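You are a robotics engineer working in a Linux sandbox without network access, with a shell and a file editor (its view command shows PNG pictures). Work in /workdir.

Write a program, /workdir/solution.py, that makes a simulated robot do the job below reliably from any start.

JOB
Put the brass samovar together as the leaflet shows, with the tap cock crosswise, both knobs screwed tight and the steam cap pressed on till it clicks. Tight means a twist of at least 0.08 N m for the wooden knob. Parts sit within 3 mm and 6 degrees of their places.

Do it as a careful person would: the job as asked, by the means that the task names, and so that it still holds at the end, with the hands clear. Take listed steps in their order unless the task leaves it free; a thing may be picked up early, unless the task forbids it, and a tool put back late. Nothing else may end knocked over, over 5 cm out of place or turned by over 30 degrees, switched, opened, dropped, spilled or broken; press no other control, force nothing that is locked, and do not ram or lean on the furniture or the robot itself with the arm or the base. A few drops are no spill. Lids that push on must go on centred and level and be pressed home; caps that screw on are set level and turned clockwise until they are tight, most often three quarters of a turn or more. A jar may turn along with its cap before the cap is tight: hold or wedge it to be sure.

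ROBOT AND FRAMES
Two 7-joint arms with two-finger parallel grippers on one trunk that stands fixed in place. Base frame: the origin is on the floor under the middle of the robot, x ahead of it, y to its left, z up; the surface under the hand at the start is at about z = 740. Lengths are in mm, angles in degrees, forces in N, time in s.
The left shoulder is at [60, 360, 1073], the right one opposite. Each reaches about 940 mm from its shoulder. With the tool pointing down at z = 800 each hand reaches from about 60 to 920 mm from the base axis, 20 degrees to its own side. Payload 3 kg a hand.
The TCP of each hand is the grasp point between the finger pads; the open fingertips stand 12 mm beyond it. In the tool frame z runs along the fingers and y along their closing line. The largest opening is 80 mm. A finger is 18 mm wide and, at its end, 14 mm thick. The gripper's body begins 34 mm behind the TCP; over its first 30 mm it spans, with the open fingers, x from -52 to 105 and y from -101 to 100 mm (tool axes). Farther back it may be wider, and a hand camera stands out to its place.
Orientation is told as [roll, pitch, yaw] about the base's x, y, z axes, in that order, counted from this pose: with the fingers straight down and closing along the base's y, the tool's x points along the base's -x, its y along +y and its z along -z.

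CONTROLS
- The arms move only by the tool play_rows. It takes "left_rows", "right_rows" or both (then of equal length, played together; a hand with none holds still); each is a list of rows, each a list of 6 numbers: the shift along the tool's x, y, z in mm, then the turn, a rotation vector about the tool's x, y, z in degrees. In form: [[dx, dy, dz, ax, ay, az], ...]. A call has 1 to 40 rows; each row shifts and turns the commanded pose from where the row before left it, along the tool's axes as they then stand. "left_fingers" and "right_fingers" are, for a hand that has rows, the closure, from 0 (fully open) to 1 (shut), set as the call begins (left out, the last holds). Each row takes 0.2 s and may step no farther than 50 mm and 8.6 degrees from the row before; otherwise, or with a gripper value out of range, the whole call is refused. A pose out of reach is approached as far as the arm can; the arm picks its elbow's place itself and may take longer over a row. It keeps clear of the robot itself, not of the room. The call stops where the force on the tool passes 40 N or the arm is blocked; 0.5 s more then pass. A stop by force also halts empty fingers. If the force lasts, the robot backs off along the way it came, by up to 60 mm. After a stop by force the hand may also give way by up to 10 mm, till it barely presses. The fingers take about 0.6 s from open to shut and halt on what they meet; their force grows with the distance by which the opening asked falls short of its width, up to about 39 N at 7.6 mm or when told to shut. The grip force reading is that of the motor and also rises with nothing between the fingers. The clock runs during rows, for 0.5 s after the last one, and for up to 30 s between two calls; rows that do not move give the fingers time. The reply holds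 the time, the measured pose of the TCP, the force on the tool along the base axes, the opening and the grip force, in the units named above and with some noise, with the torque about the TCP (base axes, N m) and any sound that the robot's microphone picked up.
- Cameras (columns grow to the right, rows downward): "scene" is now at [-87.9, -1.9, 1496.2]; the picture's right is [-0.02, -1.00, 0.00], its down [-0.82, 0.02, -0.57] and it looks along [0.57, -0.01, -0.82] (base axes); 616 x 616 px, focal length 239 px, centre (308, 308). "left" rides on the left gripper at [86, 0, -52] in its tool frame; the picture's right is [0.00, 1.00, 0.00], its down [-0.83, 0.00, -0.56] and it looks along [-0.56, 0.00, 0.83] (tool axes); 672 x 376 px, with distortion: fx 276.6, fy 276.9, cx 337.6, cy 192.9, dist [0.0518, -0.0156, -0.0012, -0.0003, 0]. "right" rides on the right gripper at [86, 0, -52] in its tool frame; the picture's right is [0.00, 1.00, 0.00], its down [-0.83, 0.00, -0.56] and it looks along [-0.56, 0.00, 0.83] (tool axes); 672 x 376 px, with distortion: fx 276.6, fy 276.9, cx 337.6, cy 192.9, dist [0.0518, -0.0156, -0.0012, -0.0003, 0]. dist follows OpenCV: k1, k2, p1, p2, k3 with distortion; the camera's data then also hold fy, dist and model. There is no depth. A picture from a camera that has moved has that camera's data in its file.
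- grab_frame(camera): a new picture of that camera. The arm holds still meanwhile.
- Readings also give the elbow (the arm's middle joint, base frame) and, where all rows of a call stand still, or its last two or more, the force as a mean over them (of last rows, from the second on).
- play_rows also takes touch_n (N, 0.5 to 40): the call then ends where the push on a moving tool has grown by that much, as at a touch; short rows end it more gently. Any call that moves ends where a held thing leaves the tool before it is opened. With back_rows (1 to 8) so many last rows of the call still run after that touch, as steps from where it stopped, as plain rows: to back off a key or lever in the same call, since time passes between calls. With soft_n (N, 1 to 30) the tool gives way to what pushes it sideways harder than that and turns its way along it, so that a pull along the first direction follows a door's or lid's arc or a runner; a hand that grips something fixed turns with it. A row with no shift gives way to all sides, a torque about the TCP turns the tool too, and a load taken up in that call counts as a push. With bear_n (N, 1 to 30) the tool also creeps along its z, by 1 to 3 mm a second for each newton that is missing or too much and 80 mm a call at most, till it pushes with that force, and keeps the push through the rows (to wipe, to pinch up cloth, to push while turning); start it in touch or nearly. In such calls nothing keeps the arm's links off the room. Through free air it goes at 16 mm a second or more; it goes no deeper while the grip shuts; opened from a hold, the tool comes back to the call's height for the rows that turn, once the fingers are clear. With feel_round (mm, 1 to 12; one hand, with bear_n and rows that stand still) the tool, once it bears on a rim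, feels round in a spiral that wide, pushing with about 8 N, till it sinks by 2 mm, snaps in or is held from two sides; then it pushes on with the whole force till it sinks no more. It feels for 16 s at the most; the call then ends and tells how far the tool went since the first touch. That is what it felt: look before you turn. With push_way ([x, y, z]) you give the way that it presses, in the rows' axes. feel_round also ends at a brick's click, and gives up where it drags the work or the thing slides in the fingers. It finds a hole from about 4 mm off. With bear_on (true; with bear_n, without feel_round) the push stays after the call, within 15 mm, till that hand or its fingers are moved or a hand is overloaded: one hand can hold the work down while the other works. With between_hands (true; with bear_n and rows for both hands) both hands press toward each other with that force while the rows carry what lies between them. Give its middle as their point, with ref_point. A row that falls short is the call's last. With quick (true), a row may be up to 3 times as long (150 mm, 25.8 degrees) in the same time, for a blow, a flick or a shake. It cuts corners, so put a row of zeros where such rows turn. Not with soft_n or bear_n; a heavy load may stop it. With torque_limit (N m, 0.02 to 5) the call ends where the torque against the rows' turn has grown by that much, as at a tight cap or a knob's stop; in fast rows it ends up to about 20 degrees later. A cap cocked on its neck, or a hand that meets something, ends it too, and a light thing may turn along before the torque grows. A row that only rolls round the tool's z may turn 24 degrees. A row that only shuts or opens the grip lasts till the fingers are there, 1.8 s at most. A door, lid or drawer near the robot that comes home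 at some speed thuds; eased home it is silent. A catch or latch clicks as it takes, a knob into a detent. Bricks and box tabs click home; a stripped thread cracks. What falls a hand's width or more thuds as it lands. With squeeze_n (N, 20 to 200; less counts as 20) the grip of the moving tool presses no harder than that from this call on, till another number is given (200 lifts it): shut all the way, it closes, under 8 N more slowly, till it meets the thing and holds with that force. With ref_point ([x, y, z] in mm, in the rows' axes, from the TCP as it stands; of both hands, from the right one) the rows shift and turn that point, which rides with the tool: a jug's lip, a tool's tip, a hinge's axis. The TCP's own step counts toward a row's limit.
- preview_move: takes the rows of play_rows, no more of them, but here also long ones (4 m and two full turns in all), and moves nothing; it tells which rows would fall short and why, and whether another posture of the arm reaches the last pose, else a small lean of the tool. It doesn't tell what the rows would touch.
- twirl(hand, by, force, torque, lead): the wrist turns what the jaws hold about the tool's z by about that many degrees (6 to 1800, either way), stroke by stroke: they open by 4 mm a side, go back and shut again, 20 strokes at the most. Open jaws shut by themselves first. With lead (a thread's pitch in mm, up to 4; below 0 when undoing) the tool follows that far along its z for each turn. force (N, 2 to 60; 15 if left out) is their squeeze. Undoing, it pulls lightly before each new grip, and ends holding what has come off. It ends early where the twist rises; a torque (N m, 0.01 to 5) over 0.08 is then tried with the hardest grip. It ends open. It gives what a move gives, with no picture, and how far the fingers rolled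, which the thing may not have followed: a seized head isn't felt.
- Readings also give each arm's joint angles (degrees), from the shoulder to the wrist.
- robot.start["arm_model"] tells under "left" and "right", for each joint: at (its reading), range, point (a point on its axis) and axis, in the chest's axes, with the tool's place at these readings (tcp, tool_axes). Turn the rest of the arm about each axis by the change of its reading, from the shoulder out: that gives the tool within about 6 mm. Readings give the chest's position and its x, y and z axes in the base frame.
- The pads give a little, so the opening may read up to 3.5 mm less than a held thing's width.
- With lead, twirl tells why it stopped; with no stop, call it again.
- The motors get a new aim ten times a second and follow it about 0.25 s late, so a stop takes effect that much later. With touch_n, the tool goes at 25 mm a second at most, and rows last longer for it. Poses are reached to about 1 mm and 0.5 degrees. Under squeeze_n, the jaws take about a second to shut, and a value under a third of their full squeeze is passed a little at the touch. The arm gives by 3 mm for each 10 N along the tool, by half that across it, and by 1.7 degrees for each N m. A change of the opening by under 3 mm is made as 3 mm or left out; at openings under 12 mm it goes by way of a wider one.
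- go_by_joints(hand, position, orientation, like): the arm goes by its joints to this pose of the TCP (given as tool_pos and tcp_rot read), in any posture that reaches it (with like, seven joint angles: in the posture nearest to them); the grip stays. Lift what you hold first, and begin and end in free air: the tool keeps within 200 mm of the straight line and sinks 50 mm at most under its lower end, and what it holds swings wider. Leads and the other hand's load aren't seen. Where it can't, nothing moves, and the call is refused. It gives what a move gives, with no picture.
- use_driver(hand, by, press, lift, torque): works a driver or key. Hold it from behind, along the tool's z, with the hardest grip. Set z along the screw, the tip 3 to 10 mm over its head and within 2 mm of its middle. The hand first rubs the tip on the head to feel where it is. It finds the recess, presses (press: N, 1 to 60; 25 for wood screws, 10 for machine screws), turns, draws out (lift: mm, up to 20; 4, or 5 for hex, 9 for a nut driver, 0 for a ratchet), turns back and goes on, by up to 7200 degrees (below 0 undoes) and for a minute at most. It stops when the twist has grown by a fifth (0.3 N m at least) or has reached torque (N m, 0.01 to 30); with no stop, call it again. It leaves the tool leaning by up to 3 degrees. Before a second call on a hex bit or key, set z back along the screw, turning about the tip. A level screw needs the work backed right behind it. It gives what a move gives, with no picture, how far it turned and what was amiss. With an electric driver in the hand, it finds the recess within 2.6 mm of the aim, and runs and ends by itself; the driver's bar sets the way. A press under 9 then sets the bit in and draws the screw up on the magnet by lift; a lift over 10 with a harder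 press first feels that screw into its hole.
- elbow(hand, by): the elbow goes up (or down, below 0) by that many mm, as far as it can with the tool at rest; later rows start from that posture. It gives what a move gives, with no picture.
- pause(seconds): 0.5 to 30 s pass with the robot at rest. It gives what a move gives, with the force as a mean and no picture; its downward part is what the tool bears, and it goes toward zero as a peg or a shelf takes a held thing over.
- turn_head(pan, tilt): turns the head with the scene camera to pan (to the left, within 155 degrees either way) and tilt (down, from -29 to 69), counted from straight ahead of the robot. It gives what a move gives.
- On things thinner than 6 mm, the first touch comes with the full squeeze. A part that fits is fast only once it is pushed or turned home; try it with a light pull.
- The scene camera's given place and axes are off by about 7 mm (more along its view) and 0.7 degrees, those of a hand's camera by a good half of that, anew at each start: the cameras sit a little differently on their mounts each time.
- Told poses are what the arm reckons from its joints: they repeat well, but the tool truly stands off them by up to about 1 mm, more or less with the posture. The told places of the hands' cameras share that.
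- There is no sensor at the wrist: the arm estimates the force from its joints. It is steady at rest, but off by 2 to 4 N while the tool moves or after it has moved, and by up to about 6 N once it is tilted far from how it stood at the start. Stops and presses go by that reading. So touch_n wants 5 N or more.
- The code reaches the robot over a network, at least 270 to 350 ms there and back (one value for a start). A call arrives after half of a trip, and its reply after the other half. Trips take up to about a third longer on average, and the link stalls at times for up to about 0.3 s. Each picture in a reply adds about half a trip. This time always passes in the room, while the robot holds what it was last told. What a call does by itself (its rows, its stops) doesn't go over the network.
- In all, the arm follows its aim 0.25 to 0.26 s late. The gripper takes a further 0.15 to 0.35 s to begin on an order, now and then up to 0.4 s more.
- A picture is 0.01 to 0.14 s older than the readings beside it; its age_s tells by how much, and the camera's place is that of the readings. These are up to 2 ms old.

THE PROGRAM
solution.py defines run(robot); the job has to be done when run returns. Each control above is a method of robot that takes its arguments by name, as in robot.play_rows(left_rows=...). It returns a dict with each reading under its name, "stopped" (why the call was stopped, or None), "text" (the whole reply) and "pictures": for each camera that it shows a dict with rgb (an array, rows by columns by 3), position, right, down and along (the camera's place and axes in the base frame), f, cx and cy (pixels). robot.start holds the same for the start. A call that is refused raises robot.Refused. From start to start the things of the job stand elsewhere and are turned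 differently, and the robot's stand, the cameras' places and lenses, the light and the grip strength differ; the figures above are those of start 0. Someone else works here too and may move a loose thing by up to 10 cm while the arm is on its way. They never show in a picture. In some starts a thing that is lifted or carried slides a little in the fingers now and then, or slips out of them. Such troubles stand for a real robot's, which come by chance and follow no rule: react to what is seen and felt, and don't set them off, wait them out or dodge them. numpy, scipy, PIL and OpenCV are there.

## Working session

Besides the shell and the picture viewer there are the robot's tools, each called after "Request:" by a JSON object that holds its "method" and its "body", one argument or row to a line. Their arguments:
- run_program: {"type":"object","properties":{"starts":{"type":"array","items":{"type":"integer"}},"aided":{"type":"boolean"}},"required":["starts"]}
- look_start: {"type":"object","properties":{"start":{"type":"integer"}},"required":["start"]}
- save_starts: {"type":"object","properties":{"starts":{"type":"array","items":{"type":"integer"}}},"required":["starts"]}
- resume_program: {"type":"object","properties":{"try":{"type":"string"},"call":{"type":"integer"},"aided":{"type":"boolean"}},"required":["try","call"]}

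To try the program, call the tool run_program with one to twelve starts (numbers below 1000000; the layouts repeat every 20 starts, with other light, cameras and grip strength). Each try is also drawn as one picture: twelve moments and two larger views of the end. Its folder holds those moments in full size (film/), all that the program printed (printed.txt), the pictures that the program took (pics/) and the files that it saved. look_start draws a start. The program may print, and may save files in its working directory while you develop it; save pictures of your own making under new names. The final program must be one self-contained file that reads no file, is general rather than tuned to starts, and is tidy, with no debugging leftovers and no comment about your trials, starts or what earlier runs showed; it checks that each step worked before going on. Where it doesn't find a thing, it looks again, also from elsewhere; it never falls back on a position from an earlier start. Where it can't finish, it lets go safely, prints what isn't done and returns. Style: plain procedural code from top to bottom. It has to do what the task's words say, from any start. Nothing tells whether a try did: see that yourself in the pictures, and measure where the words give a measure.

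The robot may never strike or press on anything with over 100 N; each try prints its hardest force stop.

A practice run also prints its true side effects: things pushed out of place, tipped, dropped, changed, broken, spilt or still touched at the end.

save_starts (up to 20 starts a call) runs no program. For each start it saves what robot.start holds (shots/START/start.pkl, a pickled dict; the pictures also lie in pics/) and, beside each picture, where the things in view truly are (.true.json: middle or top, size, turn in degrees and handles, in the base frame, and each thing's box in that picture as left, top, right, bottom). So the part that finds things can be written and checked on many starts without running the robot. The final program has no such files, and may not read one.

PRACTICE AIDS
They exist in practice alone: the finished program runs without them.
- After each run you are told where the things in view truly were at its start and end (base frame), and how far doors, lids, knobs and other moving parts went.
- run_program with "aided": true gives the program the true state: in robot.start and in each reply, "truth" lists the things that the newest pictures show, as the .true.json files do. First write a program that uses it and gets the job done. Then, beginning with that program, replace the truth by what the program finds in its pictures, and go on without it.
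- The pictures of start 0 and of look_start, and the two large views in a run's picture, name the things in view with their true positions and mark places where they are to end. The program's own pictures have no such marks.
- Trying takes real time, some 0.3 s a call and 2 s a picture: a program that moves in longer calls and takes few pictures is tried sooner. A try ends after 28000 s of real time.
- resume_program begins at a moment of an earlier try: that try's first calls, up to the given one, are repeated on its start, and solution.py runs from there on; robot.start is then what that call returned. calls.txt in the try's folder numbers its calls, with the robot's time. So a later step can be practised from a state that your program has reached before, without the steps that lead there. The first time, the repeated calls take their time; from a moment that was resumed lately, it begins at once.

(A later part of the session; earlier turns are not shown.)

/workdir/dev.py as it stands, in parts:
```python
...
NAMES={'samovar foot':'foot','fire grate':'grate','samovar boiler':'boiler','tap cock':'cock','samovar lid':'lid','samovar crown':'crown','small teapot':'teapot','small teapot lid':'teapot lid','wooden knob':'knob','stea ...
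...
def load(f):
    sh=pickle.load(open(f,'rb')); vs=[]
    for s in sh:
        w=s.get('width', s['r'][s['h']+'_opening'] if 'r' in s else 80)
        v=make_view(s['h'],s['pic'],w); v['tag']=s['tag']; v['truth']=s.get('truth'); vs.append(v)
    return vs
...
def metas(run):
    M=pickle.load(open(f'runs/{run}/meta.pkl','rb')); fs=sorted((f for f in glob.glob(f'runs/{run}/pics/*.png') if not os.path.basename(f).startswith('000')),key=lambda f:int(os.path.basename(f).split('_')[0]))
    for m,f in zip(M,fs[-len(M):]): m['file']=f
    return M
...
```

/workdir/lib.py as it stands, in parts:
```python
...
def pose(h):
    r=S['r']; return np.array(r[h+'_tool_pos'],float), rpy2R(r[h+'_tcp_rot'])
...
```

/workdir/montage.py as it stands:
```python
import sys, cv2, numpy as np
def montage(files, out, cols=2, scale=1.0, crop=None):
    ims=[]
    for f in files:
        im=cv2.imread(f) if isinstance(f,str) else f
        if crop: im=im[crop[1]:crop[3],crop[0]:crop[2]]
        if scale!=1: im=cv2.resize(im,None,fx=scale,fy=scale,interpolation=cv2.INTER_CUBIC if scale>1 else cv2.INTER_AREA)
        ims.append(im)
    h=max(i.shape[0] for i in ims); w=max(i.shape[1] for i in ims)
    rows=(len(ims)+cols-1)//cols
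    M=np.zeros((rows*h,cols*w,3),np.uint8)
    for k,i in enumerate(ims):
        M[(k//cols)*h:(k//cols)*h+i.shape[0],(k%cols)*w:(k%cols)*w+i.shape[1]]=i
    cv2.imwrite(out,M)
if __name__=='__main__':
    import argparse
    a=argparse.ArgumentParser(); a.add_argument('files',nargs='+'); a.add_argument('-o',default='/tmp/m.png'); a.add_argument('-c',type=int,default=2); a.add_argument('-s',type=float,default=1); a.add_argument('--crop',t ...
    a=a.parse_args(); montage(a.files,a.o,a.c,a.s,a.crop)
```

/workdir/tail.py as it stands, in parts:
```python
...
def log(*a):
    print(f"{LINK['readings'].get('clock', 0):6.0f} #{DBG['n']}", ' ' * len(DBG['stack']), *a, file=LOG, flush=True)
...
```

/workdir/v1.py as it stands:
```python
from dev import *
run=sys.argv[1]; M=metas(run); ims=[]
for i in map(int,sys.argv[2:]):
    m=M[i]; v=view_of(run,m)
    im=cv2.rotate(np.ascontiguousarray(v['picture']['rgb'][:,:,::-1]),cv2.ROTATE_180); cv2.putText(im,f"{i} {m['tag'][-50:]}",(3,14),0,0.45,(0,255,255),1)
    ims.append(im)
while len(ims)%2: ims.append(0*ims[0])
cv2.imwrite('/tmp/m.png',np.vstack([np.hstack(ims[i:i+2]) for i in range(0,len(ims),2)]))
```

```bash
cd /workdir && for s in 112 113 114 115 116 117 118 119 120 121 122 123; do echo "== $s"; grep -A60 ">sits_right" runs/016_start$s/log.txt | grep -B1 -E "<sits_right|TROUBLE" | grep -E "refine" | sed -E 's/ +/ /g; s/refine 2 //' | cut -c1-190; done | head -120
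```

```text
== 112
 238 #102 boiler 0.54 <601.0 -17.8 794.1 y180.0 l0.4> d[1.5 1.5 0.1] foot 0.00 <599.6 -19.2 740.0 y-30.0 l0.0> d[0. 0. 0.]
 308 #133 cock 0.60 <477.2 -17.3 825.8 y2.7 l1.3> d[-1.1 0.3 -0.2] boiler 0.57 <601.1 -18.3 793.1 y179.7 l0.0> d[ 0.1 0.1 -0.9]
 375 #163 lid 0.74 <600.1 -18.3 912.0 y178.6 l0.6> d[-0.5 0.5 -1. ] boiler 0.74 <600.3 -18.8 793.2 y179.2 l0.0> d[-0.2 -0.1 -0.8]
== 113
 492 #212 boiler 0.58 <621.9 19.7 793.2 y-179.9 l0.1> d[ 1. -0.1 -0.8] foot 0.00 <620.9 19.9 740.0 y0.0 l0.0> d[0. 0. 0.]
 564 #245 cock 0.19 <500.7 19.2 825.0 y1.0 l2.4> d[ 2.2 -0.3 -1. ] boiler 0.57 <621.0 19.0 793.1 y-179.8 l0.0> d[-0.5 -0.1 -0.9]
== 114
 358 #157 boiler 0.60 <620.4 -40.0 793.8 y180.0 l0.1> d[ 0. -0.3 -0.2] foot 0.00 <620.4 -39.8 740.0 y-30.0 l0.0> d[0. 0. 0.]
 435 #193 cock 0.77 <496.9 -38.9 826.3 y-179.5 l1.3> d[-1.2 1. 0.3] boiler 0.68 <620.8 -39.9 793.3 y179.6 l0.0> d[ 0.3 -0.3 -0.7]
 511 #222 lid 0.72 <619.6 -39.4 911.9 y179.6 l0.6> d[-0.4 0.3 -1.1] boiler 0.71 <620.4 -39.8 792.8 y179.6 l0.0> d[ 0.7 -0. -1.2]
 875 #317 knob 1 0.68 <618.3 -97.5 922.6 y-106.2 l0.7> d[-0.8 -0. -1.4] lid 0.80 <621.1 -39.3 912.5 y177.5 l0.0> d[ 1.7 0. -0.5]
== 115
 496 #216 boiler 0.58 <619.8 -21.0 794.0 y-179.8 l0.0> d[-0.1 -0.8 -0. ] foot 0.00 <619.9 -20.1 740.0 y15.0 l0.0> d[0. 0. 0.]
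 564 #246 cock 0.70 <496.9 -21.4 827.5 y-179.9 l1.2> d[-0.3 0.4 1.5] boiler 0.54 <620.0 -20.3 793.9 y-179.5 l0.0> d[ 0. 0.2 -0.1]
 636 #275 lid 0.73 <620.0 -21.2 912.1 y-179.2 l0.1> d[-0.2 0.1 -0.9] boiler 0.76 <620.2 -21.4 792.9 y-179.4 l0.0> d[-0. -0.1 -1.1]
 925 #332 knob 1 0.50 <621.2 -78.9 923.1 y-106.2 l0.3> d[ 0.4 0.7 -0.9] lid 0.75 <620.0 -20.8 913.0 y-178.6 l0.0> d[-0.2 0.1 -0. ]
 1230 #396 knob 2 0.50 <620.2 36.8 922.9 y-104.4 l0.4> d[ 2.1 -0.1 -1.1] lid 0.62 <618.8 -21.6 913.0 y178.6 l0.0> d[-1. -0.2 -0. ]
 1353 #442 cap 0.82 <673.7 -21.1 923.4 y179.6 l1.2> d[-1. 0.8 -0.6] lid 0.63 <617.5 -19.7 912.7 y179.0 l0.0> d[-1.4 0.3 -0.3]
 1416 #471 crown 0.78 <618.8 -19.7 943.0 y5.0 l2.2> d[-0.2 0.8 1. ] boiler 0.68 <619.2 -20.5 793.9 y-176.7 l0.0> d[ 0.3 0. -0.1]
 1488 #501 teapot 0.74 <619.5 -20.5 971.6 y-174.2 l0.3> d[ 0.2 0.6 -0.4] crown 0.00 <619.4 -21.1 942.0 y-176.7 l0.0> d[0. 0. 0.]
 1628 #567 teapot lid 0.64 <619.6 -21.2 1037.9 y-12.3 l1.9> d[-0.3 -0.1 -0.6] teapot 0.62 <619.9 -20.9 973.6 y-174.0 l0.0> d[-0. 0.2 1.6]
== 116
 418 #185 boiler 0.55 <599.9 19.1 793.6 y179.9 l0.1> d[-0.3 -0.5 -0.4] foot 0.00 <600.1 19.6 740.0 y-30.0 l0.0> d[0. 0. 0.]
 485 #216 cock 0.74 <475.4 17.6 826.3 y179.4 l1.9> d[-1.5 -0.9 0.3] boiler 0.48 <599.4 19.8 793.3 y-179.1 l0.0> d[-0.2 -0.1 -0.7]
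 554 #244 lid 0.71 <599.8 20.8 912.3 y179.1 l0.2> d[ 0.3 1.2 -0.7] boiler 0.74 <599.5 19.7 793.2 y-179.2 l0.0> d[-0. 0.2 -0.8]
== 117
 342 #147 boiler 0.60 <641.5 1.9 793.7 y179.7 l0.2> d[ 0.5 1.3 -0.3] foot 0.00 <641.0 0.6 740.0 y-30.0 l0.0> d[0. 0. 0.]
 412 #179 cock 0.75 <518.0 2.4 826.3 y-0.0 l1.4> d[-1. -0.4 0.3] boiler 0.62 <641.6 1.6 793.5 y179.3 l0.0> d[ 0.3 -0.2 -0.5]
 483 #207 lid 0.65 <640.4 1.4 912.0 y179.8 l0.6> d[-0.1 -0.3 -1. ] boiler 0.72 <641.2 1.3 792.9 y179.4 l0.0> d[ 0.7 -0.3 -1.1]
 785 #268 knob 1 0.73 <638.8 -57.5 922.5 y-104.9 l0.6> d[-1.2 -0.6 -1.5] lid 0.78 <641.1 0.6 912.7 y177.8 l0.0> d[ 0.8 -1. -0.3]
 1092 #329 knob 2 0.55 <643.8 57.8 923.9 y85.7 l0.8> d[ 0.1 -0.6 -0.1] lid 0.73 <641.3 0.1 913.2 y176.6 l0.0> d[-0.3 -0.6 0.2]
 1223 #379 cap 0.75 <695.5 -2.8 922.1 y174.8 l0.8> d[-0.5 0.2 -1.9] lid 0.62 <640.1 0.2 911.5 y175.2 l0.0> d[ 0.1 -0.2 -1.5]
 1284 #405 crown 0.87 <640.6 -0.7 941.5 y-0.6 l0.5> d[-0. -0.5 -0.5] boiler 0.64 <640.8 -0.3 794.2 y178.9 l0.0> d[ 0.2 -0.1 0.2]
 1350 #435 teapot 0.69 <640.9 -0.4 971.1 y178.7 l0.3> d[ 0.4 0.2 -0.9] crown 0.00 <640.6 -0.5 942.0 y178.9 l0.0> d[0. 0. 0.]
 1410 #462 teapot lid 0.76 <640.5 -0.2 1037.9 y-36.6 l1.5> d[-0.1 0.3 -0.6] teapot 0.57 <640.3 -0.2 973.0 y178.7 l0.0> d[-0.3 0.3 1. ]
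== 118
 396 #172 boiler 0.56 <580.5 -0.9 794.1 y179.0 l0.2> d[ 0.1 -0.6 0.1] foot 0.00 <580.4 -0.3 740.0 y-30.0 l0.0> d[0. 0. 0.]
 462 #203 cock 0.70 <457.8 2.1 827.4 y179.4 l0.9> d[-0.2 0.8 1.4] boiler 0.63 <580.5 0.1 793.6 y178.9 l0.0> d[ 0.2 0. -0.4]
 539 #233 lid 0.76 <579.2 -1.8 912.4 y179.0 l0.3> d[-0.4 0.2 -0.6] boiler 0.72 <579.3 -2.1 793.3 y178.7 l0.0> d[-0.2 0.1 -0.7]
 853 #300 knob 1 0.73 <578.9 -58.2 924.6 y88.6 l0.6> d[-0.4 0.3 0.6] lid 0.64 <580.7 -0.1 912.4 y178.4 l0.0> d[ 0.3 0.3 -0.6]
 1160 #362 knob 2 0.59 <582.4 56.5 923.2 y-108.5 l0.3> d[ 1.4 0.3 -0.8] lid 0.65 <578.9 -1.9 912.1 y176.2 l0.0> d[-1.2 0.2 -0.9]
 1269 #409 cap 0.76 <635.3 -2.1 923.0 y177.8 l2.1> d[ 0.9 3.3 -1. ] lid 0.60 <579.4 -0.5 912.8 y176.1 l0.0> d[ 1. 0.8 -0.2]
 1332 #438 crown 0.85 <579.4 -0.6 942.1 y-11.3 l1.1> d[-0.3 1. 0.1] boiler 0.58 <579.0 -2.0 793.4 y-178.0 l0.0> d[-0.7 -0.2 -0.6]
 1394 #466 teapot 0.74 <580.5 -1.3 971.9 y-177.8 l0.0> d[ 0.6 -0.3 -0.1] crown 0.00 <579.8 -1.0 942.0 y-178.0 l0.0> d[0. 0. 0.]
 1458 #497 teapot lid 0.67 <580.0 -1.3 1038.1 y-27.4 l1.4> d[-0.3 -0.1 -0.4] teapot 0.60 <580.3 -1.2 973.7 y-177.7 l0.0> d[-0.1 -0. 1.7]
== 119
 482 #217 boiler 0.54 <581.3 -0.4 793.9 y-179.9 l0.1> d[ 0.3 0.4 -0.1] foot 0.00 <581.0 -0.8 740.0 y-30.0 l0.0> d[0. 0. 0.]
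 553 #249 cock 0.71 <458.1 -1.3 828.0 y179.6 l1.4> d[-0.5 -0. 2. ] boiler 0.52 <581.5 -0.2 793.7 y-179.4 l0.0> d[ 0.2 0.1 -0.3]
 766 #342 lid 0.72 <581.9 -0.8 911.7 y-179.3 l0.1> d[-0.4 -0.1 -1.3] boiler 0.71 <582.8 -0.9 792.7 y-179.7 l0.0> d[ 0.4 -0.1 -1.3]
 1065 #406 knob 1 0.76 <581.5 -59.2 922.5 y-102.5 l0.3> d[-0.9 -0.1 -1.5] lid 0.72 <582.6 -0.8 912.3 y179.2 l0.0> d[ 0.8 -0.2 -0.7]
 1371 #468 knob 2 0.48 <582.9 56.4 924.1 y88.3 l0.2> d[ 0.8 -0.5 0.1] lid 0.75 <581.9 -1.1 913.5 y178.3 l0.0> d[ 0.5 -0.1 0.5]
 1505 #522 cap 0.68 <639.1 -0.0 921.5 y177.9 l1.3> d[ 0.3 2.6 -2.5] lid 0.70 <583.1 -1.6 912.9 y177.4 l0.0> d[ 0.5 -1. -0.1]
== 120
 405 #185 boiler 0.57 <580.3 -0.0 793.8 y-179.8 l0.0> d[ 0.7 0.2 -0.2] foot 0.00 <579.7 -0.3 740.0 y-30.0 l0.0> d[0. 0. 0.]
 472 #217 cock 0.78 <456.1 -0.7 826.6 y-179.0 l1.2> d[-1.5 0.2 0.6] boiler 0.62 <579.9 -0.5 793.6 y-179.8 l0.0> d[-0.2 -0.2 -0.4]
 541 #244 lid 0.71 <580.5 -0.3 911.5 y178.3 l0.6> d[ 0.9 -0.6 -1.5] boiler 0.70 <579.6 0.1 792.4 y-179.8 l0.0> d[ 0. -0.2 -1.6]
 848 #300 knob 1 0.81 <577.9 -58.2 922.8 y-107.2 l0.1> d[-0.8 0.3 -1.2] lid 0.84 <580.6 -0.3 912.2 y177.5 l0.0> d[ 0.3 -0.1 -0.8]
 1155 #365 knob 2 0.77 <584.4 57.0 922.3 y-108.6 l0.7> d[ 1.4 -0.1 -1.7] lid 0.46 <578.7 -1.3 911.2 y-179.7 l0.0> d[-2.2 -0.3 -1.8]
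== 121
 447 #192 boiler 0.54 <640.3 -1.4 793.8 y179.0 l0.1> d[ 0. -0.8 -0.2] foot 0.00 <640.3 -0.6 740.0 y0.0 l0.0> d[0. 0. 0.]
 514 #223 cock 0.63 <518.5 0.6 826.5 y-178.8 l1.9> d[0.6 0.6 0.5] boiler 0.51 <640.4 -0.5 793.6 y179.9 l0.0> d[-0. -0.4 -0.4]
 586 #251 lid 0.73 <640.3 0.3 911.5 y178.6 l0.3> d[-0.9 0.6 -1.5] boiler 0.74 <641.0 -0.2 792.4 y179.8 l0.0> d[-0. 0.2 -1.6]
 903 #316 knob 1 0.47 <637.8 -58.0 923.7 y87.9 l0.6> d[-0. 0.7 -0.3] lid 0.63 <640.2 0.1 912.6 y177.5 l0.0> d[ 0.6 0.7 -0.4]
 1232 #389 knob 2 0.58 <643.9 57.9 922.9 y-108.4 l0.8> d[ 1.1 -0.5 -1.1] lid 0.64 <639.8 -0.3 913.0 y176.5 l0.0> d[-0.9 -0.5 -0. ]
 1640 #581 cap 0.83 <697.2 -3.1 922.3 y-31.8 l1.5> d[ 0.8 0.3 -1.7] lid 0.71 <641.5 -0.7 912.9 y174.2 l0.0> d[ 1.1 -0.2 -0.1]
== 122
 438 #188 boiler 0.57 <581.3 -1.8 793.7 y179.9 l0.4> d[ 1. -1.3 -0.3] foot 0.00 <580.3 -0.5 740.0 y-0.0 l0.0> d[0. 0. 0.]
 508 #221 cock 0.73 <456.3 -2.2 826.3 y-179.2 l1.9> d[-1.4 -0.5 0.3] boiler 0.60 <580.5 -1.4 793.2 y-179.7 l0.0> d[ 0.3 -0.4 -0.8]
 586 #253 lid 0.73 <579.2 -0.8 911.6 y179.6 l0.3> d[-0.3 -0.4 -1.4] boiler 0.73 <579.3 -0.4 792.5 y179.8 l0.0> d[-0.1 0.1 -1.5]
 888 #315 knob 1 0.66 <579.9 -59.2 923.6 y77.3 l0.1> d[ 0.2 0.9 -0.4] lid 0.68 <580.7 -0.7 912.5 y-179.7 l0.0> d[ 0.7 1.3 -0.5]
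 1183 #372 knob 2 0.56 <579.9 59.7 922.5 y-107.1 l0.5> d[ 0.7 1.5 -1.5] lid 0.71 <577.8 1.5 912.5 y177.6 l0.0> d[-1.5 2.1 -0.5]
 1299 #419 cap 0.78 <635.3 -1.1 923.1 y178.2 l2.4> d[ 0.6 0.1 -0.9] lid 0.53 <579.7 2.0 913.2 y178.6 l0.0> d[ 0.7 -0.1 0.2]
 1369 #447 crown 0.83 <579.1 1.2 941.6 y19.4 l0.4> d[-0.1 -0.2 -0.4] boiler 0.56 <578.4 0.9 793.1 y-175.7 l0.0> d[-0.8 -0.4 -0.9]
 1429 #476 teapot 0.66 <579.6 0.7 971.3 y-176.2 l0.1> d[ 0.5 -0.3 -0.7] crown 0.00 <579.1 1.1 942.0 y-175.7 l0.0> d[0. 0. 0.]
 1503 #510 teapot lid 0.64 <580.1 0.4 1038.0 y-29.7 l1.6> d[-0. 0.7 -0.5] teapot 0.53 <579.2 -0.1 973.5 y-176.1 l0.0> d[-0.9 0.2 1.5]
== 123
 338 #142 boiler 0.57 <619.5 40.4 793.7 y-179.7 l0.1> d[ 0.5 0. -0.3] foot 0.00 <619.0 40.4 740.0 y-0.0 l0.0> d[0. 0. 0.]
 432 #182 cock 0.66 <496.8 39.1 827.5 y179.2 l0.5> d[-0.4 -0.2 1.5] boiler 0.57 <619.7 40.6 794.1 y-179.5 l0.0> d[ 0.1 -0.2 0.1]
 504 #210 lid 0.72 <622.1 41.3 912.1 y177.7 l0.2> d[ 1.5 1.9 -0.9] boiler 0.70 <621.5 40.4 793.0 y-180.0 l0.0> d[ 1. 1.2 -1. ]
 814 #273 knob 1 0.74 <616.8 -17.9 923.1 y-94.9 l0.4> d[-2.6 -0.9 -0.9] lid 0.63 <622.6 40.6 912.6 y174.0 l0.0> d[ 0.7 -1.1 -0.4]
 1117 #333 knob 2 0.50 <627.7 97.8 924.3 y98.7 l0.3> d[ 0.5 -0.8 0.3] lid 0.55 <619.6 40.8 913.2 y175.2 l0.0> d[-1.9 -0.4 0.2]
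```

```bash
cd /workdir && cat > t12.py <<'E'
# timeline of true changes
from dev import *
for run in sys.argv[2:]:
    M=pickle.load(open(f'runs/{run}/meta.pkl','rb')); last={}; print('==',run)
    for i,m in enumerate(M):
        out=[]
        for t in m['truth'] or []:
            k=NAMES.get(t['name'])
            if not k or (sys.argv[1]!='all' and k not in sys.argv[1].split(',')): continue
            s=(*np.round(t['centre']).astype(int),int(t['yaw']),int(t['tilt']))
            if k=='knob':
                if any(max(abs(np.subtract(s,o)))<2 for o in last.get(k,[])): continue
                last.setdefault(k,[]).append(s); out.append(f'{k} {" ".join(map(str,s))}'); continue
            if k in last and max(abs(np.subtract(s,last[k])))<2: continue
            if k in last: out.append(f'{k} {" ".join(map(str,s))}')
            last[k]=s
        if out: print(i,'#%d'%m['n'],m['tag'][-40:],'|',' ; '.join(out))
E
python3 t12.py boiler,lid,cock 016_start122 016_start123 016_start115 016_start120 | grep -v -E "pick|move_aside|hover"
```

```text
== 016_start122
59 #187 fit:boiler/sits_right:left,boiler | boiler 540 -1 878 -90 0
70 #214 fit:cock/insert_cock:left | cock 457 -1 869 -89 0
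71 #219 fit:cock/sits_right:left,cock | cock 457 -2 855 -89 0
81 #252 fit:lid/sits_right:right,lid | lid 579 -2 927 -90 0
93 #314 fit:knob 1/sits_right:left,knob 1 | cock 459 -3 855 -88 0
105 #371 fit:knob 2/sits_right:right,knob 2 | boiler 539 -2 878 -86 0 ; cock 458 -8 855 -85 0 ; lid 578 1 927 -92 0
== 016_start123
45 #141 fit:boiler/sits_right:left,boiler | boiler 580 41 878 -90 0
60 #176 fit:cock/insert_cock:left | cock 498 40 869 89 0
61 #181 fit:cock/sits_right:left,cock | cock 498 40 855 89 0
71 #209 fit:lid/sits_right:right,lid | cock 499 42 855 85 0 ; lid 621 43 927 -92 0
83 #272 fit:knob 1/sits_right:right,knob 1 | boiler 582 42 878 -90 0 ; lid 622 41 927 -96 0
93 #332 fit:knob 2/sits_right:left,knob 2 | boiler 581 42 878 -92 0 ; cock 499 46 855 83 0 ; lid 620 41 927 -98 0
== 016_start115
29 #90 prepare_site:/locate:left,foot | cock 522 459 769 -150 0
67 #215 fit:boiler/sits_right:left,boiler | boiler 581 -22 878 -90 0
78 #240 fit:cock/insert_cock:left | cock 498 -22 869 -90 0
79 #245 fit:cock/sits_right:left,cock | cock 498 -22 855 -90 0
89 #274 fit:lid/sits_right:right,lid | lid 620 -21 927 -89 0
101 #331 fit:knob 1/sits_right:right,knob 1 | boiler 581 -23 878 -87 0 ; cock 499 -27 855 -87 0
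114 #395 fit:knob 2/sits_right:right,knob 2 | lid 619 -21 927 -91 0
== 016_start120
54 #184 fit:boiler/sits_right:left,boiler | boiler 540 0 878 -90 0
65 #209 fit:cock/insert_cock:left | cock 457 0 868 91 0
66 #216 fit:cock/sits_right:left,cock | cock 456 0 855 91 0
76 #243 fit:lid/sits_right:right,lid | lid 580 0 927 -92 0
88 #299 fit:knob 1/sits_right:right,knob 1 | cock 458 0 855 90 0
100 #364 fit:knob 2/sits_right:right,knob 2 | boiler 538 -1 878 -89 0 ; cock 456 -2 855 91 0 ; lid 577 -1 927 -96 0
```

```bash
cd /workdir && sed -n '/>fit knob 2/,$p' runs/016_start122/log.txt | sed -n '/>hover/,/>fit cap/p' | sed -E 's/ +/ /g' | cut -c1-260 | head -50
```

```text
 974 #348 >hover right <579.2 58.2 924.0 y-105.0 l0.0> 11
 977 #349 . play_ r 12 <579.8 58.3 1001.8 y-105.0 l0.1> F [ 2.2 1.1 -2.9] o 19.4 j [49, -12, -40] -36 
 977 #349 >check_hold right
 977 #350 snap 103 right
 977 #350 slippage 16 [0. 0. 0.] [0. 0. 0.] 0.71
 977 #350 <check_hold False
 980 #351 . play_ r 9 {'touch_n': 7} <579.4 58.4 970.9 y-105.0 l0.1> F [ 0.4 0.5 -2.3] o 19.4 j [51, -14, -41] -36 
 980 #351 >check_hold right
 980 #352 snap 104 right
 980 #352 slippage 16 [0. 0. 0.] [0. 0. 0.] 0.56
 980 #352 <check_hold False
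 980 #352 >lower right <579.2 58.2 924.0 y-105.0 l0.0> 6
 984 #353 . play_ r 12 {'touch_n': 6} <579.4 58.7 960.5 y-105.0 l0.2> F [ 1.6 1.4 -2.3] o 19.1 j [50, -13, -41] -36 {'stopped': "stopped in row 9 (right hand): the force on the tool changed by as much as was asked; the commanded pose now lies on the row's line
 984 #353 <lower 5.50
 984 #353 <insert <579.2 58.2 929.5 y-105.0 l0.0>
 984 #353 >square_up right knob 2 <579.2 58.2 929.5 y-105.0 l0.0>
 984 #353 >screw_tight right knob 2
 1011 #354 . twirl r 0 {'by': 360, 'force': 15, 'torque': 0.13, 'lead': 0.8} <580.5 58.7 960.0 y-105.3 l0.3> F [ 0.6 0. -3.7] o 31.7 j [38, 1, -35] -36 {'fingers rolled': 360.0, 'strokes': 4} 
 1013 #355 . play_ r 2 <579.7 58.4 959.3 y-105.3 l0.3> F [ 0. 0.1 -3.5] o 31.7 j [38, 1, -35] -36 
 1014 #356 . play_ r 2 <579.7 58.4 959.1 y-105.3 l0.3> F [ 0. 0.1 -3.4] o 31.7 j [38, 1, -35] -36 
 1015 #357 . play_ r 2 <579.8 58.6 960.2 y-105.3 l0.3> F [-0.1 -0.5 -3.7] o 31.7 j [38, 1, -35] -36 
 1043 #358 . twirl r 0 {'by': 360, 'force': 15, 'torque': 0.13, 'lead': 0.8} <579.1 58.5 959.8 y-104.8 l0.2> F [ 0.3 1.1 -4.4] o 31.5 j [30, 10, -33] -36 {'fingers rolled': 360.0, 'strokes': 4} 
 1072 #359 . twirl r 0 {'by': 360, 'force': 15, 'torque': 0.13, 'lead': 0.8} <579.4 57.9 959.2 y-105.4 l0.4> F [-0.4 0.7 -4. ] o 31.5 j [26, 15, -31] -36 {'fingers rolled': 360.0, 'strokes': 4} 
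 1073 #360 . play_ r 2 <579.5 57.7 958.2 y-105.4 l0.4> F [-0.2 0.8 -3.4] o 31.5 j [26, 15, -31] -36 
 1075 #361 . play_ r 2 <579.5 59.0 959.4 y-105.4 l0.4> F [-0.3 0.3 -3.9] o 31.5 j [26, 15, -31] -36 
 1104 #362 . twirl r 0 {'by': 360, 'force': 15, 'torque': 0.13, 'lead': 0.8} <579.6 59.4 958.1 y-105.6 l0.3> F [ 0.6 -0.6 -3.7] o 31.5 j [24, 17, -30] -36 {'fingers rolled': 360.0, 'strokes': 4} 
 1105 #363 . play_ r 2 <579.6 59.4 958.1 y-105.6 l0.3> F [ 0.6 -0.6 -3.8] o 31.5 j [24, 17, -30] -36 
 1106 #364 . play_ r 2 <579.7 58.9 957.6 y-105.6 l0.3> F [ 0.8 -0.4 -3.9] o 31.5 j [24, 17, -30] -36 
 1135 #365 . twirl r 0 {'by': 360, 'force': 15, 'torque': 0.13, 'lead': 0.8} <579.5 59.1 956.6 y-105.9 l0.1> F [ 0.5 -0.9 -3.5] o 31.7 j [23, 18, -29] -35 {'fingers rolled': 360.0, 'strokes': 4} 
 1171 #366 . twirl r 0 {'by': 360, 'force': 15, 'torque': 0.13, 'lead': 0.8} <579.7 59.2 956.8 y-113.1 l0.4> F [-0.5 -0.3 -2.7] o 31.7 j [23, 18, -22] -28 {'stopped': 'the twist at the wrist rose to the torque asked for', 'fingers rolled': 329.0, 'strokes': 5}
left_tool_pos: [429.6, 521.2, 1080.0]
left_tcp_rot: [0.0, -0.2, -0.1]
left_wrist_force: [0.1, -1.2, 0.0]
left_mean force: [0.06, -1.18, -0.02]
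left_wrist_torque: [0.2, 0.1, 0.26]
left_opening: 79.4
left_gripper_force: 0.0
left_joint angles: [-22.1, -25.9, -1.4, 143.7, -0.6, 62.0, -23.2]
left_elbow: [0.0, 337.9, 1392.9]
right_tool_pos: [579.5, 58.7, 957.3]
right_tcp_rot: [0.2, 0.3, 66.9]
right_wrist_force: [-0.5, -0.3, -2.7]
right_mean force: [-0.31, -0.26, -2.72]
right_wrist_torque: [0.0, -0.11, -0.05]
right_opening: 31.7
right_gripper_force: 0.1
right_joint angles: [23.3, 28.5, 18.1, 97.3, -10.2, 56.2, -21.8]
right_elbow: [252.0, -250.1, 1312.9]
chest position: [0.0, 0.2, 1072.9]
chest axes: [[1.0, 0.0, 0.0], [0.0, 1.0, 0.0], [0.0, 0.0, 1.0]]
```

```bash
cd /workdir && cat > lg.sh <<'E'
#!/bin/bash
# lg.sh RUN from to : compact log between call numbers
awk -v a=$2 -v b=$3 '$2 ~ /^#[0-9]+$/ {n=substr($2,2)+0; if(n>=a&&n<=b)print}' runs/$1/log.txt | sed -E 's/ +/ /g; s/play_ //; s/the force on the tool changed by as much as was asked.*/TOUCH/; s/; the commanded pose.*//' | grep -v -E "check_hold|^ [0-9]+ #[0-9]+ search" | cut -c1-${4:-210}
E
chmod +x lg.sh; ./lg.sh 016_start116 245 330
```

```text
 556 #245 . r 4 {'right_fingers': 0.0} <598.7 -36.5 1005.0 y-59.1 l0.3> F [-0.1 -0.9 0. ] o 80.0 j [11, 21, -85] -90 
 556 #246 snap 78 right
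 562 #247 . r 24 {'right_fingers': 0.0} <598.8 -37.0 1005.1 y120.7 l0.1> F [-0.8 -0.3 -0.2] o 80.0 j [30, 1, 90] 90 
 562 #248 snap 79 right
 562 #248 refine 2 lid 0.73 <599.7 20.8 913.1 y178.7 l0.0> d[-0. -0. 0.1]
 562 #248 refine 2 ('stud 1',) lid 0.76 <599.9 20.4 912.3 y178.7 l0.0> d[ 0.1 -0.4 -0.8]
 562 #248 <find_seat <598.6 -37.6 924.0 y178.7 l0.0>
 562 #248 >locate left knob 1
 567 #249 . r 18 {'right_fingers': 0.0} <429.9 -520.2 1079.8 y-179.9 l0.1> F [ 0.1 2. -0.9] o 80.0 j [6, -27, -12] -24 
 572 #250 . l 19 {'left_fingers': 0.0} <556.6 319.1 829.8 y85.3 l0.4> F [-0.2 1.5 0. ] o 79.7 j [-25, 27, -76] -90 
 572 #251 snap 80 left
 578 #252 . l 24 {'left_fingers': 0.0} <558.1 320.7 830.6 y-94.4 l0.2> F [1.4 0.9 0.6] o 79.7 j [11, -6, 87] 90 
 578 #253 snap 81 left
 578 #253 >identify knob 1 (view view) {..} arr(225, 390) <541.0 320.0 751.2 y180.0 l88.0>
 578 #253 refine 2 knob 1 0.69 <540.9 322.8 751.2 y179.8 l88.0> d[-0.4 0. -0. ]
 578 #253 refine 2 knob 1 0.49 <541.6 320.6 746.5 y5.5 l79.5> d[ 0.1 -2.1 -0.6]
 578 #253 refine 2 knob 1 0.27 <575.7 323.2 749.2 y-4.3 l88.0> d[ 0.2 0.5 -1.9]
 578 #253 refine 2 knob 1 0.27 <574.9 322.1 746.4 y173.7 l79.5> d[-0.4 -0.6 -0.6]
 578 #253 refine 2 knob 1 0.69 <540.9 322.8 751.2 y179.8 l88.0> d[-0.1 2.8 -0. ]
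 578 #253 <identify (<540.9 322.8 751.2 y179.8 l88.0> 0.75)
 578 #253 >pick left knob 1 <-2.5 0.0 2.0 y0.0 l90.0> 13
 582 #254 . l 13 {'left_fingers': 0.675} <542.4 323.7 808.5 y179.8 l1.9> F [0.9 0.5 1.6] o 26.4 j [-4, 7, 9] 4 
 582 #255 snap 82 left
 582 #255 refine 1 knob 1 0.78 <541.0 322.9 750.9 y179.8 l88.0> d[ 0.1 0.1 -0.3]
 586 #256 . l 12 {'touch_n': 8} <543.2 323.3 757.9 y179.8 l1.9> F [ 0. 0.1 -0.9] o 26.4 j [-4, 6, 12] 4 
 587 #257 . l 2 <543.3 323.0 753.9 y179.8 l1.9> F [ 1.1 0.3 -0.3] o 26.4 j [-4, 6, 12] 4 
 589 #258 . l 2 {'left_fingers': 1.0} <543.3 323.0 754.1 y179.8 l1.9> F [ 0. 0.3 -0.3] o 12.1 j [-4, 7, 11] 4 
 590 #259 . l 4 <543.4 322.3 778.9 y179.8 l1.9> F [ 0.2 1.3 -0.4] o 12.1 j [-5, 8, 10] 4 
 590 #259 >hand_over left knob 1 <-2.5 0.0 2.0 y0.0 l90.0>
 590 #259 >meeting left knob 1 <-2.5 0.0 2.0 y0.0 l90.0>
 590 #259 <meeting (<580.0 -280.3 876.8 y-90.0 l45.0> <0.0 0.0 31.0 y-0.0 l0.0>)
 600 #260 . l 40 <596.2 -237.7 999.3 y97.5 l42.2> F [-1.5 0.3 1.3] o 12.1 j [17, 37, -56] -75 
 603 #261 . l 9 <579.4 -280.1 878.6 y90.2 l44.9> F [1.2 0.1 1.8] o 12.1 j [21, 38, -65] -94 
 604 #262 . elbow l 0 {'by': 25.951548210896817} <578.6 -280.5 878.3 y90.1 l44.9> F [-0.2 -0.1 1.4] o 12.1 j [36, 19, -83] -94 
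 609 #263 . r 17 {'right_fingers': 0.4375} <578.5 -387.9 981.2 y-90.1 l45.0> F [0.9 1.5 0.7] o 45.0 j [35, -55, -138] -132 
 612 #264 . r 11 <578.7 -356.2 949.7 y-172.6 l45.2> F [0.3 1.2 1.1] o 45.0 j [41, -58, -61] -54 
 612 #265 snap 83 right
 615 #266 . r 11 <579.0 -356.3 950.8 y-89.7 l45.2> F [0.6 1.9 0.3] o 45.0 j [36, -52, -140] -134 
 615 #267 snap 84 right
 615 #267 >measure_offer left knob 1 <578.6 -280.8 875.1 y-89.9 l45.1> (view view)
 615 #267 refine 2 knob 1 0.50 <578.2 -281.5 875.0 y-89.9 l45.1> d[-0.4 -0.7 -0.1]
 615 #267 refine 2 knob 1 0.50 <578.5 -283.3 873.5 y-89.3 l39.0> d[-0.1 -2. -1.7]
 615 #267 refine 2 knob 1 0.53 <578.1 -279.9 877.0 y-89.1 l50.9> d[-0.4 0.5 1.8]
 615 #267 refine 2 knob 1 0.38 <578.2 -282.4 871.4 y-89.4 l33.1> d[-0.4 -0.7 -3.9]
 615 #267 refine 2 knob 1 0.59 <578.3 -278.1 879.1 y-89.7 l56.5> d[-0.3 1.9 3.9]
 615 #267 <measure_offer <578.3 -278.1 879.1 y-89.7 l56.5>
 618 #268 . r 5 {'right_fingers': 0.5974999999999999} <578.3 -329.5 913.4 y-89.7 l56.4> F [0.2 0.1 1.9] o 31.9 j [30, -46, -148] -142 
 620 #269 . r 9 {'touch_n': 8} <577.9 -303.9 895.8 y-89.8 l56.4> F [0.6 1. 1.4] o 31.9 j [31, -44, -148] -144 
 622 #270 . r 2 <577.9 -304.0 895.8 y-89.8 l56.4> F [0.5 1.3 1.3] o 31.9 j [31, -44, -148] -144 
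 623 #271 . r 2 {'right_fingers': 1.0} <578.2 -304.1 895.9 y-89.8 l56.4> F [2.1 1.2 1.3] o 19.2 j [31, -44, -148] -144 
 625 #272 . l 2 {'left_fingers': 0.5475} <578.6 -280.4 878.8 y89.6 l44.8> F [0.8 0. 0.7] o 36.0 j [36, 19, -84] -93 
 627 #273 . l 6 <579.0 -230.6 928.3 y89.6 l44.9> F [-1. -1. 0.7] o 36.0 j [30, 21, -87] -97 
 627 #274 snap 85 right
 627 #274 refine 1 knob 1 0.27 <578.4 -278.6 878.1 y-89.9 l56.6> d[ 0. -0.5 -0.7]
 629 #275 . r 4 <577.7 -337.0 918.0 y-89.8 l56.4> F [2. 2.8 1. ] o 19.2 j [29, -46, -147] -142 
 636 #276 . l 30 {'left_fingers': 0.0} <426.7 520.2 1079.3 y-179.6 l0.3> F [0.9 1.6 0. ] o 80.0 j [-8, -14, -17] -23 
 636 #276 >insert right knob 1 <598.6 -37.6 924.0 y-91.3 l0.0>
 636 #276 >hover right <598.6 -37.6 924.0 y-91.3 l0.0> 11
 640 #277 . r 19 <597.9 -37.3 1000.8 y-91.1 l0.2> F [-0.2 0.2 0.2] o 19.2 j [72, -46, -70] -58 
 640 #278 snap 86 right
 640 #278 slippage 16 [-0. -0. 1.1] [0. 4.8 0. ] 0.71
 644 #279 . r 9 {'touch_n': 7} <598.6 -38.0 971.8 y-91.1 l4.6> F [-1.4 0.1 0.4] o 19.2 j [69, -42, -75] -59 
 645 #280 . r 2 <598.6 -37.9 971.9 y-91.1 l4.6> F [-1.3 0.1 0.3] o 19.2 j [69, -42, -75] -59 
 645 #281 snap 87 right
 645 #281 slippage 16 [0. 0. 0.] [0. 0. 0.] 0.84
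 647 #282 . r 2 {'touch_n': 7} <598.8 -37.6 971.1 y-91.4 l0.3> F [-1.2 -0.4 0.7] o 19.2 j [70, -44, -72] -58 
 648 #283 . r 2 <598.9 -37.8 971.2 y-91.4 l0.3> F [-1.1 -0.5 0.7] o 19.2 j [70, -44, -72] -58 
 648 #284 snap 88 right
 648 #284 slippage 16 [ 0.2 -0. 0.4] [ 0. -2.4 0. ] 0.79
 650 #285 . r 2 {'touch_n': 7} <599.1 -37.5 971.2 y-91.5 l2.5> F [-0.9 0. 0.9] o 19.2 j [71, -44, -70] -57 
 651 #286 . r 2 <598.2 -37.0 971.3 y-91.4 l2.5> F [-0.4 0.6 0.2] o 19.2 j [72, -46, -70] -57 
 651 #287 snap 89 right
 651 #287 slippage 16 [0. 0. 0.] [0. 0. 0.] 0.82
 653 #288 . r 2 <598.8 -37.3 970.9 y-91.0 l0.1> F [-0.4 0.7 0.3] o 19.2 j [71, -45, -72] -58 
 653 #288 >lower right <598.6 -37.6 924.0 y-91.3 l0.0> 6
 654 #289 . r 12 {'touch_n': 6} <598.9 -37.2 966.5 y-91.0 l0.1> F [-0.6 1.1 0.7] o 19.2 j [71, -44, -72] -58 {'stopped': "stopped in row 5 (right hand): TOUCH
 654 #289 <lower 11.54
 656 #290 . r 2 <598.0 -37.5 969.4 y-91.5 l0.1> F [-0.2 0.6 0.1] o 19.2 j [71, -44, -72] -58 
 657 #291 . r 2 <598.8 -37.8 969.4 y-91.5 l0.1> F [-0.4 0.7 -0.1] o 19.2 j [71, -44, -72] -58 
 658 #292 . r 2 <600.1 -37.7 969.5 y-91.0 l0.1> F [-0.7 1.1 0.2] o 19.2 j [71, -44, -72] -58 
 658 #292 >lower right <599.8 -37.6 924.0 y-91.3 l0.0> 6
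 660 #293 . r 12 {'touch_n': 6} <600.2 -37.5 966.5 y-91.0 l0.1> F [-0.8 1.5 0.3] o 19.2 j [70, -44, -72] -58 {'stopped': "stopped in row 4 (right hand): TOUCH
 660 #293 <lower 11.54
 661 #294 . r 2 <600.1 -37.5 969.9 y-91.5 l0.1> F [-1.6 1.1 0. ] o 19.2 j [71, -44, -72] -58 
 662 #295 . r 2 <599.1 -36.8 968.7 y-91.5 l0.1> F [-1.5 1.1 -0.4] o 19.2 j [71, -44, -72] -58 
 663 #296 . r 2 <599.2 -36.6 969.9 y-91.5 l0.1> F [-1.3 1.3 -0.4] o 19.2 j [71, -44, -72] -58 
 663 #296 >lower right <599.2 -36.5 924.0 y-91.3 l0.0> 6
 665 #297 . r 12 {'touch_n': 6} <598.9 -36.2 966.2 y-91.5 l0.1> F [-1.4 1.6 0.3] o 19.2 j [70, -44, -72] -58 {'stopped': "stopped in row 5 (right hand): TOUCH
 665 #297 <lower 11.24
 666 #298 . r 2 <598.8 -37.0 969.5 y-91.0 l0.4> F [-1.5 1.2 0. ] o 19.2 j [70, -44, -72] -58 
 668 #299 . r 2 <598.1 -36.9 969.1 y-91.0 l0.1> F [-1.1 1.1 0. ] o 19.2 j [70, -44, -72] -58 
 668 #299 >lower right <598.0 -36.5 924.0 y-91.3 l0.0> 6
 669 #300 . r 12 {'touch_n': 6} <598.2 -36.7 966.3 y-91.0 l0.1> F [-0.8 1.4 0.3] o 19.2 j [70, -43, -72] -58 {'stopped': "stopped in row 5 (right hand): TOUCH
 669 #300 <lower 11.34
 671 #301 . r 2 <598.0 -36.5 969.5 y-91.5 l0.1> F [-0.5 1. 0.2] o 19.2 j [70, -44, -71] -58 
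 672 #302 . r 2 <597.0 -37.7 969.3 y-91.5 l0.1> F [-0.8 0.8 0.1] o 19.2 j [70, -44, -71] -58 
 672 #302 >lower right <597.4 -37.6 924.0 y-91.3 l0.0> 6
 674 #303 . r 12 {'touch_n': 6} <597.1 -37.6 966.8 y-91.5 l0.1> F [-0.5 1.5 0.2] o 19.2 j [70, -43, -71] -58 {'stopped': "stopped in row 5 (right hand): TOUCH
 674 #303 <lower 11.84
 675 #304 . r 2 <598.3 -37.6 969.2 y-91.2 l0.2> F [-0.2 1.4 0.2] o 19.2 j [70, -43, -71] -58 
 676 #305 . r 2 <598.1 -38.7 969.5 y-91.2 l0.2> F [-0.3 1.6 0.2] o 19.2 j [70, -43, -72] -58 
 676 #305 >lower right <598.0 -38.6 924.0 y-91.3 l0.0> 6
 678 #306 . r 12 {'touch_n': 6} <598.4 -38.7 966.6 y-91.2 l0.2> F [0.3 1.9 0.6] o 19.2 j [70, -43, -72] -58 {'stopped': "stopped in row 5 (right hand): TOUCH
 678 #306 <lower 11.64
 679 #307 . r 2 <597.4 -38.5 969.6 y-91.2 l0.2> F [ 0.4 1.7 -0.3] o 19.2 j [70, -43, -71] -58 
 680 #308 . r 2 <598.9 -38.7 969.3 y-91.2 l0.3> F [ 0.6 2.2 -0.2] o 19.2 j [70, -43, -72] -58 
 680 #308 >lower right <599.2 -38.6 924.0 y-91.3 l0.0> 6
 682 #309 . r 12 {'touch_n': 6} <598.8 -38.5 966.6 y-91.2 l0.3> F [0.5 2.5 0. ] o 19.2 j [69, -43, -72] -58 {'stopped': "stopped in row 5 (right hand): TOUCH
 682 #309 <lower 11.64
 683 #310 . r 2 <599.1 -38.4 969.8 y-91.2 l0.2> F [ 0.1 2.3 -0.5] o 19.2 j [70, -43, -71] -58 
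 685 #311 . r 5 <598.3 -37.6 1001.0 y-91.2 l0.2> F [-0.1 0.9 -1.7] o 19.2 j [70, -44, -70] -58 
 685 #311 >find_seat right knob 1
 687 #312 . r 7 <598.4 -37.3 1019.8 y-59.3 l0.1> F [ 0.5 0.6 -1.2] o 19.2 j [67, -40, -100] -90 
 687 #313 snap 90 right
 693 #314 . r 24 <598.7 -37.7 1020.2 y121.1 l0.1> F [-0.3 1.1 -0.1] o 19.2 j [89, -69, 67] 90 
 695 #315 . elbow r 0 {'by': 40.129753014715334} <598.3 -36.4 1020.1 y121.2 l0.1> F [-0.6 1.6 -0.9] o 19.2 j [65, -38, 81] 90 
 695 #316 snap 91 right
 695 #316 refine 2 lid 0.79 <599.7 20.8 912.9 y178.8 l0.0> d[-0. 0. -0.1]
 695 #316 refine 2 ('stud 1',) lid 0.76 <599.7 20.5 912.1 y178.8 l0.0> d[ 0. -0.4 -0.8]
 695 #316 <find_seat <598.5 -37.5 924.0 y178.8 l0.0>
 695 #316 >hover right <598.5 -37.5 924.0 y-91.2 l0.0> 11
 701 #317 . r 21 <598.3 -38.0 1000.9 y-91.5 l0.1> F [ 0.3 0.4 -0.6] o 19.2 j [47, -18, -62] -58 
 701 #318 snap 92 right
 701 #318 slippage 16 [0. 0. 0.] [0. 0. 0.] 0.70
 704 #319 . r 9 {'touch_n': 7} <598.6 -37.9 971.1 y-91.0 l0.1> F [-1.4 0.6 -0.8] o 19.2 j [46, -17, -63] -58 
 704 #320 snap 93 right
 704 #320 slippage 16 [ 0. -0. 3.4] [ 0. -0.2 0. ] 0.76
 706 #321 . r 2 {'touch_n': 7} <598.5 -37.1 974.3 y-91.0 l0.1> F [-1.5 0.9 -0.9] o 19.2 j [46, -17, -63] -58 
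 707 #322 . r 2 <598.6 -37.3 974.3 y-91.4 l0.2> F [-1.3 0.8 -1.4] o 19.2 j [46, -17, -62] -58 
 707 #323 snap 94 right
 707 #323 slippage 16 [-0.3 -0. 3.5] [0. 1.1 0. ] 0.75
 709 #324 . r 2 {'touch_n': 7} <598.7 -37.6 974.4 y-91.4 l0.8> F [-0.8 0.4 -1. ] o 19.2 j [46, -17, -63] -58 
 710 #325 . r 2 <598.8 -37.7 974.5 y-91.4 l1.3> F [-1. 0.4 -0.8] o 19.2 j [46, -16, -63] -58 
 710 #326 snap 95 right
 710 #326 slippage 16 [-0.1 -0. 5.2] [ 0. -5.6 0. ] 0.69
 712 #327 . r 2 <598.4 -37.6 975.9 y-91.1 l5.6> F [-1.2 1.1 -0.6] o 19.2 j [48, -18, -59] -56 
 712 #327 >lower right <598.5 -37.5 924.0 y-91.2 l0.0> 6
 715 #328 . r 12 {'touch_n': 6} <598.9 -38.6 959.6 y-91.2 l5.9> F [-1.4 -0.8 0.6] o 19.2 j [48, -17, -58] -56 {'stopped': "stopped in row 11 (right hand): TOUCH
 715 #328 <lower -0.57
 715 #328 <insert <598.5 -37.5 923.4 y-91.2 l0.0>
 715 #328 >square_up right knob 1 <598.5 -37.5 923.4 y-91.2 l0.0>
 716 #329 . r 2 {'right_fingers': 0.635} <598.3 -37.3 959.9 y-91.2 l5.9> F [-0.6 1.6 -0.4] o 29.4 j [48, -17, -58] -56 
 717 #330 . r 2 <598.4 -36.5 954.4 y-91.1 l0.4> F [-0.2 0.6 0.1] o 29.4 j [45, -15, -63] -58 
```

```bash
cd /workdir && ./lg.sh 016_start116 330 346 | head -30; python3 t12.py knob 016_start116; python3 v1.py 016_start116 83 84 85 87 93 95
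```

```text
 717 #330 . r 2 <598.4 -36.5 954.4 y-91.1 l0.4> F [-0.2 0.6 0.1] o 29.4 j [45, -15, -63] -58 
 719 #331 . r 2 <598.5 -36.5 954.4 y-91.1 l0.3> F [-0.3 0.7 0.1] o 29.4 j [45, -15, -63] -58 
 720 #332 . r 2 <598.3 -37.5 954.4 y-91.1 l0.2> F [-0.1 0.5 -0.1] o 29.4 j [45, -16, -62] -58 
 721 #333 . r 2 {'right_fingers': 1.0} <598.3 -37.5 954.4 y-91.1 l0.2> F [-0.2 0.6 0.1] o 19.5 j [45, -16, -62] -58 
 721 #333 >screw_tight right knob 1
 743 #334 . twirl r 0 {'by': 360, 'force': 15, 'torque': 0.13, 'lead': 0.8} <597.2 -36.9 951.6 y-101.0 l0.3> F [ 0.1 1.5 -0.1] o 0.0 j [39, -8, -50] -48 {'stopped': 'the grip shut on nothing', 'fingers rolled':
 744 #335 . r 2 <598.3 -37.1 951.7 y-101.0 l0.4> F [ 0.1 1.4 -0.3] o 0.0 j [39, -8, -50] -48 
 745 #336 . r 2 <598.3 -37.4 951.7 y-101.0 l0.1> F [ 0.4 2. -0.6] o 0.0 j [39, -8, -50] -48 
 748 #337 . twirl r 0 {'by': 360, 'force': 15, 'torque': 0.13, 'lead': 0.8} <598.3 -37.4 951.7 y-101.0 l0.1> F [ 0.2 2. -0.6] o 0.0 j [39, -8, -50] -48 {'stopped': 'the jaws are shut, and hold nothing', 'finger
 750 #338 . twirl r 0 {'by': 360, 'force': 15, 'torque': 0.13, 'lead': 0.8} <598.3 -37.5 951.7 y-101.0 l0.1> F [ 0.3 2.1 -0.6] o 0.0 j [39, -8, -50] -48 {'stopped': 'the jaws are shut, and hold nothing', 'finge
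 752 #339 . twirl r 0 {'by': 360, 'force': 15, 'torque': 0.13, 'lead': 0.8} <598.3 -37.5 951.7 y-101.0 l0.1> F [ 0.3 2. -0.8] o 0.0 j [39, -8, -50] -48 {'stopped': 'the jaws are shut, and hold nothing', 'finger
 754 #340 . twirl r 0 {'by': 360, 'force': 15, 'torque': 0.13, 'lead': 0.8} <598.4 -37.5 951.7 y-101.0 l0.1> F [ 0.2 2. -0.8] o 0.0 j [39, -8, -50] -48 {'stopped': 'the jaws are shut, and hold nothing', 'finger
 757 #341 . twirl r 0 {'by': 360, 'force': 15, 'torque': 0.13, 'lead': 0.8} <598.3 -37.5 951.7 y-101.0 l0.1> F [ 0.2 2. -0.8] o 0.0 j [39, -8, -50] -48 {'stopped': 'the jaws are shut, and hold nothing', 'finger
 759 #342 . twirl r 0 {'by': 360, 'force': 15, 'torque': 0.13, 'lead': 0.8} <598.3 -37.5 951.7 y-101.0 l0.1> F [ 0.2 1.9 -0.7] o 0.0 j [39, -8, -50] -48 {'stopped': 'the jaws are shut, and hold nothing', 'finge
 761 #343 . twirl r 0 {'by': 360, 'force': 15, 'torque': 0.13, 'lead': 0.8} <598.4 -37.4 951.7 y-101.0 l0.1> F [ 0.1 1.9 -0.7] o 0.0 j [39, -8, -50] -48 {'stopped': 'the jaws are shut, and hold nothing', 'finge
 764 #344 . twirl r 0 {'by': 360, 'force': 15, 'torque': 0.13, 'lead': 0.8} <598.3 -37.4 951.7 y-101.0 l0.1> F [ 0.3 2. -0.8] o 0.0 j [39, -8, -50] -48 {'stopped': 'the jaws are shut, and hold nothing', 'finger
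 766 #345 . twirl r 0 {'by': 360, 'force': 15, 'torque': 0.13, 'lead': 0.8} <598.3 -37.5 951.7 y-101.0 l0.1> F [ 0.1 2. -0.8] o 0.0 j [39, -8, -50] -48 {'stopped': 'the jaws are shut, and hold nothing', 'finger
 766 #345 !TROUBLE the knob 1 does not get tight
 766 #345 !TROUBLE the knob 1 does not get tight
 766 #345 >let_go
 768 #346 . pause r 0 {'seconds': 1.5} <598.3 -37.4 951.7 y-101.0 l0.1> F [ 0.3 2. -0.8] o 0.0 j [39, -8, -50] -48 
== 016_start116
0 #4 take_stock: | knob 418 77 751 -64 92 ; knob 423 -206 751 -152 92
23 #77 re_site:/move_aside:cap/locate:right,cap | knob 559 323 751 83 92
83 #266 fit:knob 1/hand_over:left,knob 1 | knob 579 -294 887 62 45
86 #279 ight,knob 1/hover:right/check_hold:right | knob 598 -39 988 68 11
87 #282 ight,knob 1/hover:right/check_hold:right | knob 598 -38 959 68 7
88 #285 ight,knob 1/hover:right/check_hold:right | knob 598 -39 958 67 11
89 #288 ight,knob 1/hover:right/check_hold:right | knob 598 -39 958 67 14
90 #314 sert:right,knob 1/find_seat:right,knob 1 | knob 599 -38 1007 99 11
91 #317 sert:right,knob 1/find_seat:right,knob 1 | knob 597 -35 1007 -80 11
93 #321 ight,knob 1/hover:right/check_hold:right | knob 598 -40 955 64 11
94 #324 ight,knob 1/hover:right/check_hold:right | knob 598 -39 958 64 11
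96 #351 take_stock: | knob 649 -7 935 23 92
```

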